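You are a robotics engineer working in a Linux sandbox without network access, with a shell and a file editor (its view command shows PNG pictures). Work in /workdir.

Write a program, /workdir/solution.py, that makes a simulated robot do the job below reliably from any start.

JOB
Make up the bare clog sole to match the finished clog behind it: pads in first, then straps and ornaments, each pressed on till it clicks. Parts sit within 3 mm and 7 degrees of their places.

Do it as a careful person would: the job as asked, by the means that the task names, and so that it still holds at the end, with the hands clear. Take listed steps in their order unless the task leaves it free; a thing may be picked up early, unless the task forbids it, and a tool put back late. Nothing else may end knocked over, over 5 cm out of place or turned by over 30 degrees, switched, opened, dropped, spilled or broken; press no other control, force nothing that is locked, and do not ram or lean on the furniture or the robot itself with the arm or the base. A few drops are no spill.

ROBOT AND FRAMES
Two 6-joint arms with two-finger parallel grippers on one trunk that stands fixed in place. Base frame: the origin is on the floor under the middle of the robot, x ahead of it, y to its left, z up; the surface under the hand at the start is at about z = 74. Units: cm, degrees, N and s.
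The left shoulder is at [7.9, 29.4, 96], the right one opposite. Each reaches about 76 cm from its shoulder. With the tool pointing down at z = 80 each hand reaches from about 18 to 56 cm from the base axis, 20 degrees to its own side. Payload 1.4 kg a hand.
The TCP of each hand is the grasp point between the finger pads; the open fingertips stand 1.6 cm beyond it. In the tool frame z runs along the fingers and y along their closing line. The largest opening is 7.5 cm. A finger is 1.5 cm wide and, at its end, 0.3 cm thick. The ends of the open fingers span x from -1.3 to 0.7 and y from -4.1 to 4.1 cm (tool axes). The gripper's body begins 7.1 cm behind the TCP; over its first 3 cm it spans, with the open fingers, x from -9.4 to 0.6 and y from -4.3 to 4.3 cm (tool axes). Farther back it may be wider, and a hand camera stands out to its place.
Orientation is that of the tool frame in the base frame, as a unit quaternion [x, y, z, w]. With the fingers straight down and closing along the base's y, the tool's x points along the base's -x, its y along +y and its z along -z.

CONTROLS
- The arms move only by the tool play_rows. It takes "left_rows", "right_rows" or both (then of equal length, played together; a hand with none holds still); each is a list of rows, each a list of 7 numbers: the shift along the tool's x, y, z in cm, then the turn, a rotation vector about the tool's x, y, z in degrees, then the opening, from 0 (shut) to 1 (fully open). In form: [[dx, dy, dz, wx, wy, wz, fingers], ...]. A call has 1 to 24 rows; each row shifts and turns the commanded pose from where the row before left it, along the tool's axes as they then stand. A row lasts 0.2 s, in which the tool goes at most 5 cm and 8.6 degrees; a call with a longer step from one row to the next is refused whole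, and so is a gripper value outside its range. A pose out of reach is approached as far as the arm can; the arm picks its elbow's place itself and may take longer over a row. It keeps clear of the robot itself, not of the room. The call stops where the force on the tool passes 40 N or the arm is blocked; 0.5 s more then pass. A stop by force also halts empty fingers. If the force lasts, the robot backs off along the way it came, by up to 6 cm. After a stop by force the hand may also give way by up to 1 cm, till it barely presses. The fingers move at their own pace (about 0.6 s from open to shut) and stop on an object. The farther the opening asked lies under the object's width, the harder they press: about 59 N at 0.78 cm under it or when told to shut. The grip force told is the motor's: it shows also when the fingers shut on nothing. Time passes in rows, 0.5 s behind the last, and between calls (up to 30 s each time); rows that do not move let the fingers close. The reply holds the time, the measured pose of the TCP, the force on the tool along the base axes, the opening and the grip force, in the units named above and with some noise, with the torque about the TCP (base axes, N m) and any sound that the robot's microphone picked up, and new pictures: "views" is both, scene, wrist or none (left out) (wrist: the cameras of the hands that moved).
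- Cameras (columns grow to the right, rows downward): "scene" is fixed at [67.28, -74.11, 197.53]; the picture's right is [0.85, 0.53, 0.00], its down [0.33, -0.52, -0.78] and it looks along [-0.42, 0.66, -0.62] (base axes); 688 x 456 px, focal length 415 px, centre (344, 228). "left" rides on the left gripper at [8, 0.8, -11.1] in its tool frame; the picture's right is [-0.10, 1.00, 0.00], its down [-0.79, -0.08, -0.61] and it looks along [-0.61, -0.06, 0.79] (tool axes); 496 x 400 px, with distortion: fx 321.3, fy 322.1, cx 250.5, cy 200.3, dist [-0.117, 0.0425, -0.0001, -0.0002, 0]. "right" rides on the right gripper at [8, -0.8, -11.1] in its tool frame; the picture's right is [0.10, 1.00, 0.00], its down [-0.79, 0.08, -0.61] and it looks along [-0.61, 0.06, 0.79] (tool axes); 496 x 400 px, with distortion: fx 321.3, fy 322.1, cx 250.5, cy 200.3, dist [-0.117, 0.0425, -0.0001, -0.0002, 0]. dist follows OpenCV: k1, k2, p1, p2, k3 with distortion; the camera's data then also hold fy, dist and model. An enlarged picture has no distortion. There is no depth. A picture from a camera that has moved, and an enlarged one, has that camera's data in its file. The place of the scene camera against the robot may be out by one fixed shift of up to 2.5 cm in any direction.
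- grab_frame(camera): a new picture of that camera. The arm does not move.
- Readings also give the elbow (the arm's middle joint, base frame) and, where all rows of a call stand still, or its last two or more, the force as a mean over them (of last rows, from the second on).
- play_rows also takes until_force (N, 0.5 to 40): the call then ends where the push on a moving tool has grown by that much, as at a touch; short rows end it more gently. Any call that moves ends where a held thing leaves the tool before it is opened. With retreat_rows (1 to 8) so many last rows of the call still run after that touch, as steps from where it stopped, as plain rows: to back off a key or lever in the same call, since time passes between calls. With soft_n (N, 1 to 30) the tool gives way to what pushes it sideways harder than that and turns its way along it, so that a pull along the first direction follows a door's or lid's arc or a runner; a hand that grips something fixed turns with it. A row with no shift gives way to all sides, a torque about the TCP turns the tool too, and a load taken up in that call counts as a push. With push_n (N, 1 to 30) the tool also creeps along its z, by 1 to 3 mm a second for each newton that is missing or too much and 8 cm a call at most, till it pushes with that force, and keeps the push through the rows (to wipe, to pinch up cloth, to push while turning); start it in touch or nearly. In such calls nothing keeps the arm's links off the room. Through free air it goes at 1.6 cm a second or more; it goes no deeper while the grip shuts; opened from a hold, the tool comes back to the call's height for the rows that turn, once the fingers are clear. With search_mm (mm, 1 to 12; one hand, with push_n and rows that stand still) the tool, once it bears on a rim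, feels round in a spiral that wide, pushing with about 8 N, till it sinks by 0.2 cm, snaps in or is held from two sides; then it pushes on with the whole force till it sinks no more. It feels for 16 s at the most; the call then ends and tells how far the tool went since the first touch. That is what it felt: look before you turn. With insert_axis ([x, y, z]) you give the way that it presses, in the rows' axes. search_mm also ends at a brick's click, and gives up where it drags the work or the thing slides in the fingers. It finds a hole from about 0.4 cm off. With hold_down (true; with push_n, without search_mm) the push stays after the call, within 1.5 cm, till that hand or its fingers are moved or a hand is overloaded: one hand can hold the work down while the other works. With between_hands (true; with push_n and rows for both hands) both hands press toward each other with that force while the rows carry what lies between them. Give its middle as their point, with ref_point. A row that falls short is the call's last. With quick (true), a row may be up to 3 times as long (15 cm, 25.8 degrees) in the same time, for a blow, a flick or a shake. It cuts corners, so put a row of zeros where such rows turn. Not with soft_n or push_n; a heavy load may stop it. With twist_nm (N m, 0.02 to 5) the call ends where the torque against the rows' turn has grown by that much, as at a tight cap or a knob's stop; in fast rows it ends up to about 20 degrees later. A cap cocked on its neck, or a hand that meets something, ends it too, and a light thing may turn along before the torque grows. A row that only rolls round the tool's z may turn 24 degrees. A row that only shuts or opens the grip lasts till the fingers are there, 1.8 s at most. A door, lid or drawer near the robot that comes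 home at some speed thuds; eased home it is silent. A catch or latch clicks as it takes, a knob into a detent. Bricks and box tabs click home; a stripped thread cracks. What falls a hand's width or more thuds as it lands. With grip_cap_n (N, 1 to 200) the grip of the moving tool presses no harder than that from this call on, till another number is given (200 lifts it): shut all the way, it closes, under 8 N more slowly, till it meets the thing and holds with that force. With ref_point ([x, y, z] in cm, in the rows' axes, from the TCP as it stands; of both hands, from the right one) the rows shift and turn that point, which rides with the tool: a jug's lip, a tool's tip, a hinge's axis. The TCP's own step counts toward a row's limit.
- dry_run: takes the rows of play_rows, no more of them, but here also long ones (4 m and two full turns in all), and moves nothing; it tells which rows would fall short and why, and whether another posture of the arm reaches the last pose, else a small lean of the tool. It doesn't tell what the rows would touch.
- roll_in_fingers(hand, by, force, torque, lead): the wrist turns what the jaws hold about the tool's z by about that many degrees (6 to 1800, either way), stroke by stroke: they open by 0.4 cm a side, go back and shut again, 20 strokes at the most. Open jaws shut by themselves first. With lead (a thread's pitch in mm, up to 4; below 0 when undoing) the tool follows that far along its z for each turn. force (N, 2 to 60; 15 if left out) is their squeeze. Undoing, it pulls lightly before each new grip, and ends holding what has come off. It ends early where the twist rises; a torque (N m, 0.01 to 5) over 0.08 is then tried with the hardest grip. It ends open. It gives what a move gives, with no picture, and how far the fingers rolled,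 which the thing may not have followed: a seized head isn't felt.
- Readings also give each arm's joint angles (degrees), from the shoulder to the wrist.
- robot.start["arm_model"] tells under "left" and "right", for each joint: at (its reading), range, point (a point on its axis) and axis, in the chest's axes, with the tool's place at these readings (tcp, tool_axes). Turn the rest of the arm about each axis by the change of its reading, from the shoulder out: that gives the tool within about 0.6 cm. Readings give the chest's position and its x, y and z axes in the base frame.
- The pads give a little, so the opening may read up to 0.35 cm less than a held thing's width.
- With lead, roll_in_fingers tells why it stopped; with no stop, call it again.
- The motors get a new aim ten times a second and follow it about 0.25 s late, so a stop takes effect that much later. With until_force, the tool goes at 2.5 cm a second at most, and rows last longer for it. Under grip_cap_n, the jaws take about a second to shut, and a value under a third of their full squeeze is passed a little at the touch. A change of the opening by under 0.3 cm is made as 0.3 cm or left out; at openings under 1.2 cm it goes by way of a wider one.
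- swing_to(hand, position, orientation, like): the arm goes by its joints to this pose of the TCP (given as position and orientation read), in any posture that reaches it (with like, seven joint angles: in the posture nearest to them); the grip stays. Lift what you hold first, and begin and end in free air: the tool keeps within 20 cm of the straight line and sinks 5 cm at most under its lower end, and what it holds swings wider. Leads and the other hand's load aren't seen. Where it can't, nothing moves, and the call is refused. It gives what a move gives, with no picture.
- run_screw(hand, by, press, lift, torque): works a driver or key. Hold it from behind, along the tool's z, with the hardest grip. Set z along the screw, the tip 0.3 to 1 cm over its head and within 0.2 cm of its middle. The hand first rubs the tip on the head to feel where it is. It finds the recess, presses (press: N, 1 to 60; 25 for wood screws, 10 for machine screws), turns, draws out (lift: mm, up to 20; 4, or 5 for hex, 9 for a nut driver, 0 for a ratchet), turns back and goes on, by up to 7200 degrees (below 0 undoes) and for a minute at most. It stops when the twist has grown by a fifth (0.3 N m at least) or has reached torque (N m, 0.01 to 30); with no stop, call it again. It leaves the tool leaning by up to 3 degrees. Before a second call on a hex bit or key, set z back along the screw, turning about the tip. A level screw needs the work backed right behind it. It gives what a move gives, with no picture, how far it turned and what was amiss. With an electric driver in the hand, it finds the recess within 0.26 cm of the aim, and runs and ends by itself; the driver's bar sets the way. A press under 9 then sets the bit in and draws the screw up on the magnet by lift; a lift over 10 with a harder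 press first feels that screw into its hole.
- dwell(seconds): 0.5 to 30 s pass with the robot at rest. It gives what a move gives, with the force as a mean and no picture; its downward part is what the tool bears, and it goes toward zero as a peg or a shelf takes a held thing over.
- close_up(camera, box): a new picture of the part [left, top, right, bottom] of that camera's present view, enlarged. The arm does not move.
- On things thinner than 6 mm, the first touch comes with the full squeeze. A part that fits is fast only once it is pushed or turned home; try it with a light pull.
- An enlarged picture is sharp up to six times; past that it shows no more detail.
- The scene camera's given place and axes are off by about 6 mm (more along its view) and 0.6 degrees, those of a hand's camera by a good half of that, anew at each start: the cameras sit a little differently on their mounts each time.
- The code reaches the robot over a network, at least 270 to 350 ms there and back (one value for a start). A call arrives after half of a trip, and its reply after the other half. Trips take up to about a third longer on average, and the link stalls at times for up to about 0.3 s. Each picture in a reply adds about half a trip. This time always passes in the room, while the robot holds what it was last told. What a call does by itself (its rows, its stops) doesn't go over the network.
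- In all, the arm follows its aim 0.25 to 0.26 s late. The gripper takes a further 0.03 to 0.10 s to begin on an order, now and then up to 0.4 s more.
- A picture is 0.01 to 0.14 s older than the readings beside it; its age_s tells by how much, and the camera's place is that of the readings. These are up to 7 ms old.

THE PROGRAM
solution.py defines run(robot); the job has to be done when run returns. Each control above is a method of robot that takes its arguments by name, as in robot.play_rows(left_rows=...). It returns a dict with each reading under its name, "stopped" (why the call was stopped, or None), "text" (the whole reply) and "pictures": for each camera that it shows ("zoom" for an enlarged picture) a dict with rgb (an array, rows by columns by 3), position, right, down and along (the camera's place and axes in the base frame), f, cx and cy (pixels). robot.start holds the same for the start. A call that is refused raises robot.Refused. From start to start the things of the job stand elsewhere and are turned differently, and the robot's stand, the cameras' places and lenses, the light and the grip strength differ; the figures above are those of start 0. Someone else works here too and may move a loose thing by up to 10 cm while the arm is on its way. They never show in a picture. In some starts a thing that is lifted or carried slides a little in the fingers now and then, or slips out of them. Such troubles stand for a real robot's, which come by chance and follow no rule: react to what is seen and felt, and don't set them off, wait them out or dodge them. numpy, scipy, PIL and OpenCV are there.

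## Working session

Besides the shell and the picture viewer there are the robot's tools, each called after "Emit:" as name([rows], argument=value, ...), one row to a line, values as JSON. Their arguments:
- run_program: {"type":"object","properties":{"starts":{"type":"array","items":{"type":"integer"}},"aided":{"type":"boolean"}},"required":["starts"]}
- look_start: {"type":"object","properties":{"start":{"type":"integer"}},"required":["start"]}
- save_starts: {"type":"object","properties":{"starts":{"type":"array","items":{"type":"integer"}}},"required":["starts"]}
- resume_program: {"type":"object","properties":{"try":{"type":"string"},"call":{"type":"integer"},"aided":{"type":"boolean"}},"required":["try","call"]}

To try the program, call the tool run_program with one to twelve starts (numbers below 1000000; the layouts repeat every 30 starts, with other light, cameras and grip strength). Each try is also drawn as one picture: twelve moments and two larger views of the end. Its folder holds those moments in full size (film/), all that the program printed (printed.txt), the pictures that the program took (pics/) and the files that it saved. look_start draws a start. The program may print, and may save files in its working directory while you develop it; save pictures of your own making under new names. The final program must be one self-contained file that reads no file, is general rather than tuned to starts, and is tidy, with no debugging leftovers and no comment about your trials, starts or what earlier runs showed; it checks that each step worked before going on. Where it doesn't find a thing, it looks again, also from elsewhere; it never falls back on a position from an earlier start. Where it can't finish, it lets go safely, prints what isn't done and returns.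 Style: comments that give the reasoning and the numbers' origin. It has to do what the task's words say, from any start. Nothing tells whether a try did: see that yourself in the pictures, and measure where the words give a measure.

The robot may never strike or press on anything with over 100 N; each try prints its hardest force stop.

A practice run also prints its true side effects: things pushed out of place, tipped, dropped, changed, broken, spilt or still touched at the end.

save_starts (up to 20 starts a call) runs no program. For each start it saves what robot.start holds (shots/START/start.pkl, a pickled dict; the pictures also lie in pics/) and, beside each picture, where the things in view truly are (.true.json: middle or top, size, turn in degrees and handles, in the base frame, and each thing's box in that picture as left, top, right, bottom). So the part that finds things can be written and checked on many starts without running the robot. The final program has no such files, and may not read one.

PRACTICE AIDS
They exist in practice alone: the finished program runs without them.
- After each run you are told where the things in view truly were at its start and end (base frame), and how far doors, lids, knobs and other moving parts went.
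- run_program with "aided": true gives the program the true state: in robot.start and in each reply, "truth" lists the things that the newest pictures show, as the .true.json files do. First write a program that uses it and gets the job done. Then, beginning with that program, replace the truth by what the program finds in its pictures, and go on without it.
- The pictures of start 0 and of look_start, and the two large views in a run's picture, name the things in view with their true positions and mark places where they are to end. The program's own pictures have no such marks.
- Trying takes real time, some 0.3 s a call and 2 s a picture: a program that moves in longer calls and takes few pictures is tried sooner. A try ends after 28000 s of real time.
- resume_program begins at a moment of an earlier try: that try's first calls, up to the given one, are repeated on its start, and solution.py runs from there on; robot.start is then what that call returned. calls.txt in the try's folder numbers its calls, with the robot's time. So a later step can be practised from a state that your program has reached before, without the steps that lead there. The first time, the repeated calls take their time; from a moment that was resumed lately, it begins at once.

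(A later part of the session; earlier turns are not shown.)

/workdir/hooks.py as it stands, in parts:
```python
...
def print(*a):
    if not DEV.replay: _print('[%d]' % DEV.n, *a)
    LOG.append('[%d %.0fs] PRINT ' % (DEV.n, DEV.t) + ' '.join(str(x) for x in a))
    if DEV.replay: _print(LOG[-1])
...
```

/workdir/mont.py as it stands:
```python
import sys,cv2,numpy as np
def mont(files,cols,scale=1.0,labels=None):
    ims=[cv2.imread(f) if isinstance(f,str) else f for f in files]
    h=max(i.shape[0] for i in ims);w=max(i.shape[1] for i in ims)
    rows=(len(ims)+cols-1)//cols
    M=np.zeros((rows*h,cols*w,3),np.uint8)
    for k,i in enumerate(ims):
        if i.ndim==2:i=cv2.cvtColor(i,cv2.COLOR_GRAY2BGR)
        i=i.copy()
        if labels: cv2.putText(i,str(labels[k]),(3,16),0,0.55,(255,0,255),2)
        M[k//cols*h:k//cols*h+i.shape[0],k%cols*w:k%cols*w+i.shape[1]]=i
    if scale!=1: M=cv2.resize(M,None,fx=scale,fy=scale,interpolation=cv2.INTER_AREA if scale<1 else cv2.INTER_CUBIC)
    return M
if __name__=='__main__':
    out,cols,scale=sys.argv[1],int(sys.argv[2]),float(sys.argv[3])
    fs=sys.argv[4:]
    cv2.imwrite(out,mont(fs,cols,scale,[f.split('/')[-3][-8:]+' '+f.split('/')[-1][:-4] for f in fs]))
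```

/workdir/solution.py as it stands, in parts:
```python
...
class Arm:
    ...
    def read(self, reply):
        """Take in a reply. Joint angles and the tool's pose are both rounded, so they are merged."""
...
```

```bash
cd /workdir && md5sum solution.py && ls runs/057_start338 runs/057_start338/film && head -c 700 runs/057_start338/calls.txt; echo; grep -l -i -E "thud|pop|slip|left the tool|stopped" runs/057_*/calls.txt runs/057_*/printed.txt; python3 - <<'E'
import numpy as np
# true end states as reported: sole, round, long, yellow, red, blue (x, y, yaw), flower yaw
D={332:[(51.9,14.2,-94),(52.5,22.2,-94),(51.6,8.9,-93),(51.4,5.6,85),(51.6,9.4,85),(51.6,13.2,-95),86],
333:[(49.9,17.7,-83),(48.7,25.6,97),(50.8,12.6,-83),(51.2,9.2,-83),(50.6,13.0,-83),(49.9,16.7,-83),-143],
334:[(55.9,17.5,-85),(55.2,25.4,96),(56.4,12.3,-85),(56.9,9.0,-85),(56.4,12.7,-85),(55.8,16.5,-85),-145],
335:[(33.4,7.1,-100),(34.8,15.0,80),(32.7,1.9,-101),(32.1,-1.4,-100),(32.6,2.4,-100),(33.1,6.2,-100),-40],
336:[(49.4,8.6,-104),(51.2,16.3,-104),(48.4,3.5,-104),(47.6,.2,-103),(48.3,3.9,76),(49.0,7.6,-104),-104],
337:[(57.9,6.9,-112),(60.6,14.4,-112),(55.9,2.1,-113),(54.8,-1.2,-112),(56.1,2.4,-112),(57.3,6.0,-113),-52],
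338:[(46.8,16.5,-90),(46.7,24.5,-90),(47.1,11.3,-90),(47.1,7.9,-90),(46.9,11.7,90),(46.7,15.5,-90),-30],
339:[(40.1,7.0,11),(32.2,5.4,9),(45.2,8.3,11),(48.5,8.9,-170),(44.8,8.0,-169),(41.1,7.1,-169),-49],
340:[(47.7,11.9,-81),(46.3,19.9,-81),(48.8,6.8,-81),(49.3,3.5,-81),(48.5,7.2,99),(47.7,10.9,99),159],
341:[(42.7,10.8,-85),(41.6,18.8,-85),(43.4,5.7,-84),(43.7,2.3,-84),(43.2,6.1,-85),(42.6,9.8,-84),-24],
342:[(49.5,16.1,-72),(46.8,23.7,108),(51.2,11.3,-73),(52.4,8.0,-72),(51.1,11.6,-72),(49.7,15.1,-72),108],
343:[(59.3,7.9,-94),(59.8,15.9,-94),(59.0,2.8,-94),(59.0,-.7,-94),(59.1,3.1,-94),(59.1,6.9,-94),-34]}
S=np.array([(-7.885,-.212),(5.343,.087),(8.746,.16),(4.944,0),(1.144,-.22)])-(0.125,-0.03)   # from the outline's box middle
for k,(s,*p,f) in D.items():
    a=np.radians(s[2]);R=np.array([[np.cos(a),-np.sin(a)],[np.sin(a),np.cos(a)]]);p=np.array(p)
    print(k,'mm',np.round(10*np.linalg.norm((p[:,:2]-s[:2])@R-S,axis=1),1),'deg',(p[:,2]-s[2]+90)%180-90,'flower',(f-s[2]+30)%60-30)
E
```

```text
2eb44b40d2c1c52be0626935596707b8  solution.py
runs/057_start338:
calls.txt
film
film.png
pics
printed.txt
solution.py

runs/057_start338/film:
00_0s.png
01_41s.png
02_96s.png
03_139s.png
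04_190s.png
05_264s.png
06_406s.png
07_560s.png
08_697s.png
09_814s.png
10_1001s.png
11_1146s.png
1 3.5 s play_rows
2 7.6 s play_rows
3 8.9 s play_rows
4 11.2 s play_rows
5 12.5 s play_rows
6 15.8 s play_rows
7 17.0 s play_rows
8 20.1 s play_rows
9 21.4 s play_rows
10 24.9 s play_rows
11 26.1 s play_rows
12 30.2 s play_rows
13 31.5 s play_rows
14 36.0 s play_rows
15 37.3 s play_rows
16 40.2 s play_rows
17 41.4 s play_rows
18 44.1 s play_rows
19 45.4 s play_rows
20 45.9 s close_up
21 49.5 s play_rows
22 54.6 s play_rows
23 55.9 s play_rows
24 59.2 s play_rows
25 60.5 s play_rows
26 63.4 s play_rows
27 64.7 s play_rows
28 68.1 s play_rows
29 69.4 s play_rows
30 72.9 s play_rows
31 74.2 s play_rows
32 77.6 s play_rows
33 78.9 s play_rows
34 81.8 s play_rows
35 83.1 s play_rows
36 86.2 s pla
332 mm [2.2 1.  0.9 0.1 0.4] deg [ 0.  1. -1. -1. -1.] flower 0
333 mm [0.5 1.6 0.7 1.1 0.7] deg [0. 0. 0. 0. 0.] flower 0
334 mm [1.9 0.7 0.9 0.5 0.3] deg [1. 0. 0. 0. 0.] flower 0
335 mm [1.9 1.  0.3 0.5 1. ] deg [ 0. -1.  0.  0.  0.] flower 0
336 mm [1.2 1.5 1.  0.4 0.7] deg [0. 0. 1. 0. 0.] flower 0
337 mm [1.3 1.7 0.6 0.3 0.5] deg [ 0. -1.  0.  0. -1.] flower 0
338 mm [0.8 1.8 1.1 0.7 0.9] deg [0. 0. 0. 0. 0.] flower 0
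339 mm [1.3 1.9 0.7 0.6 1. ] deg [-2.  0. -1.  0.  0.] flower 0
340 mm [1.2 1.7 1.1 0.6 0.5] deg [0. 0. 0. 0. 0.] flower 0
341 mm [2.2 1.6 0.9 1.1 0.3] deg [0. 1. 1. 0. 1.] flower 1
342 mm [0.6 1.3 0.7 1.1 0.7] deg [ 0. -1.  0.  0.  0.] flower 0
343 mm [1.2 1.3 1.1 1.1 0.6] deg [0. 0. 0. 0. 0.] flower 0
```

View /workdir/runs/057_start338/film.png

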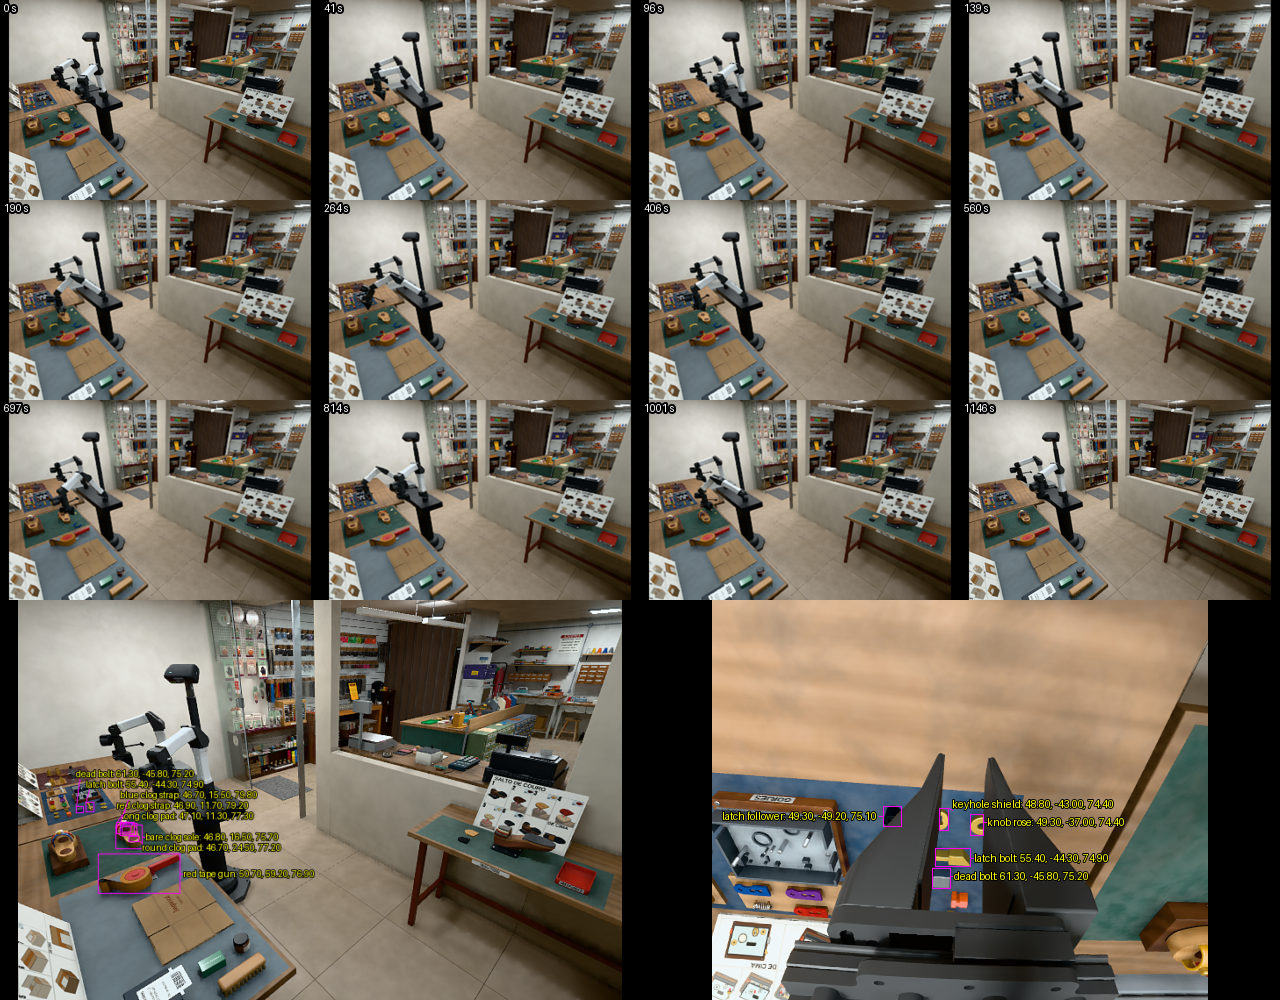

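```bash
cd /workdir && ls runs/057_start338/pics | tail -5; F=""; for s in $(seq 332 343); do F="$F $(ls runs/057_start$s/pics/*zoom*.png | sort -V | tail -1)"; done; python3 mont.py v/a.png 4 0.75 $F; cat runs/057_start3*/printed.txt | sort | uniq -c; cmp solution.py runs/057_start343/solution.py && echo same
```

```text
789_zoom.png
791_left.json
791_left.png
792_zoom.json
792_zoom.png
      1 The brass ornament: the sole was not where it had been seen.
     12 The clog is made up.
      1 The flower ornament: it was not where it had been seen.
      2 The long pad: it was not where it had been seen.
      1 The red strap: it was not where it had been seen.
      1 The red strap: the fingers didn't come to rest beside it.
      3 The round pad: it was not where it had been seen.
same
```

View /workdir/v/a.png

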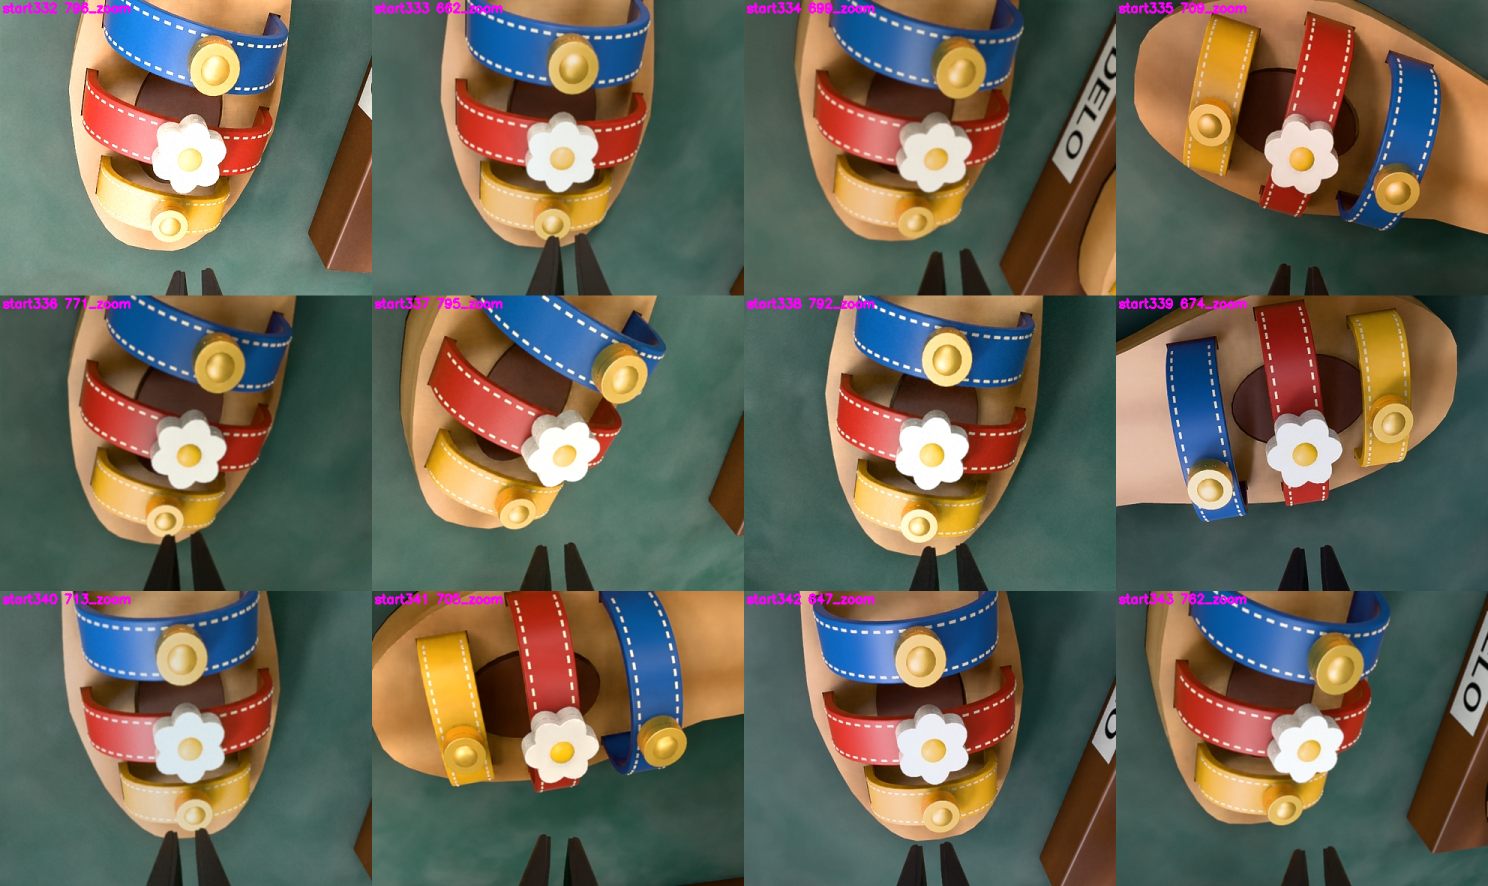

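```bash
cd /workdir && md5sum solution.py && python3 -c "import ast;ast.parse(open('solution.py').read());print('parses')" && wc -l solution.py && grep -nE "open\(|np\.load|imread|imwrite|pickle|truth" solution.py | head
```

```text
2eb44b40d2c1c52be0626935596707b8  solution.py
parses
2242 solution.py
```

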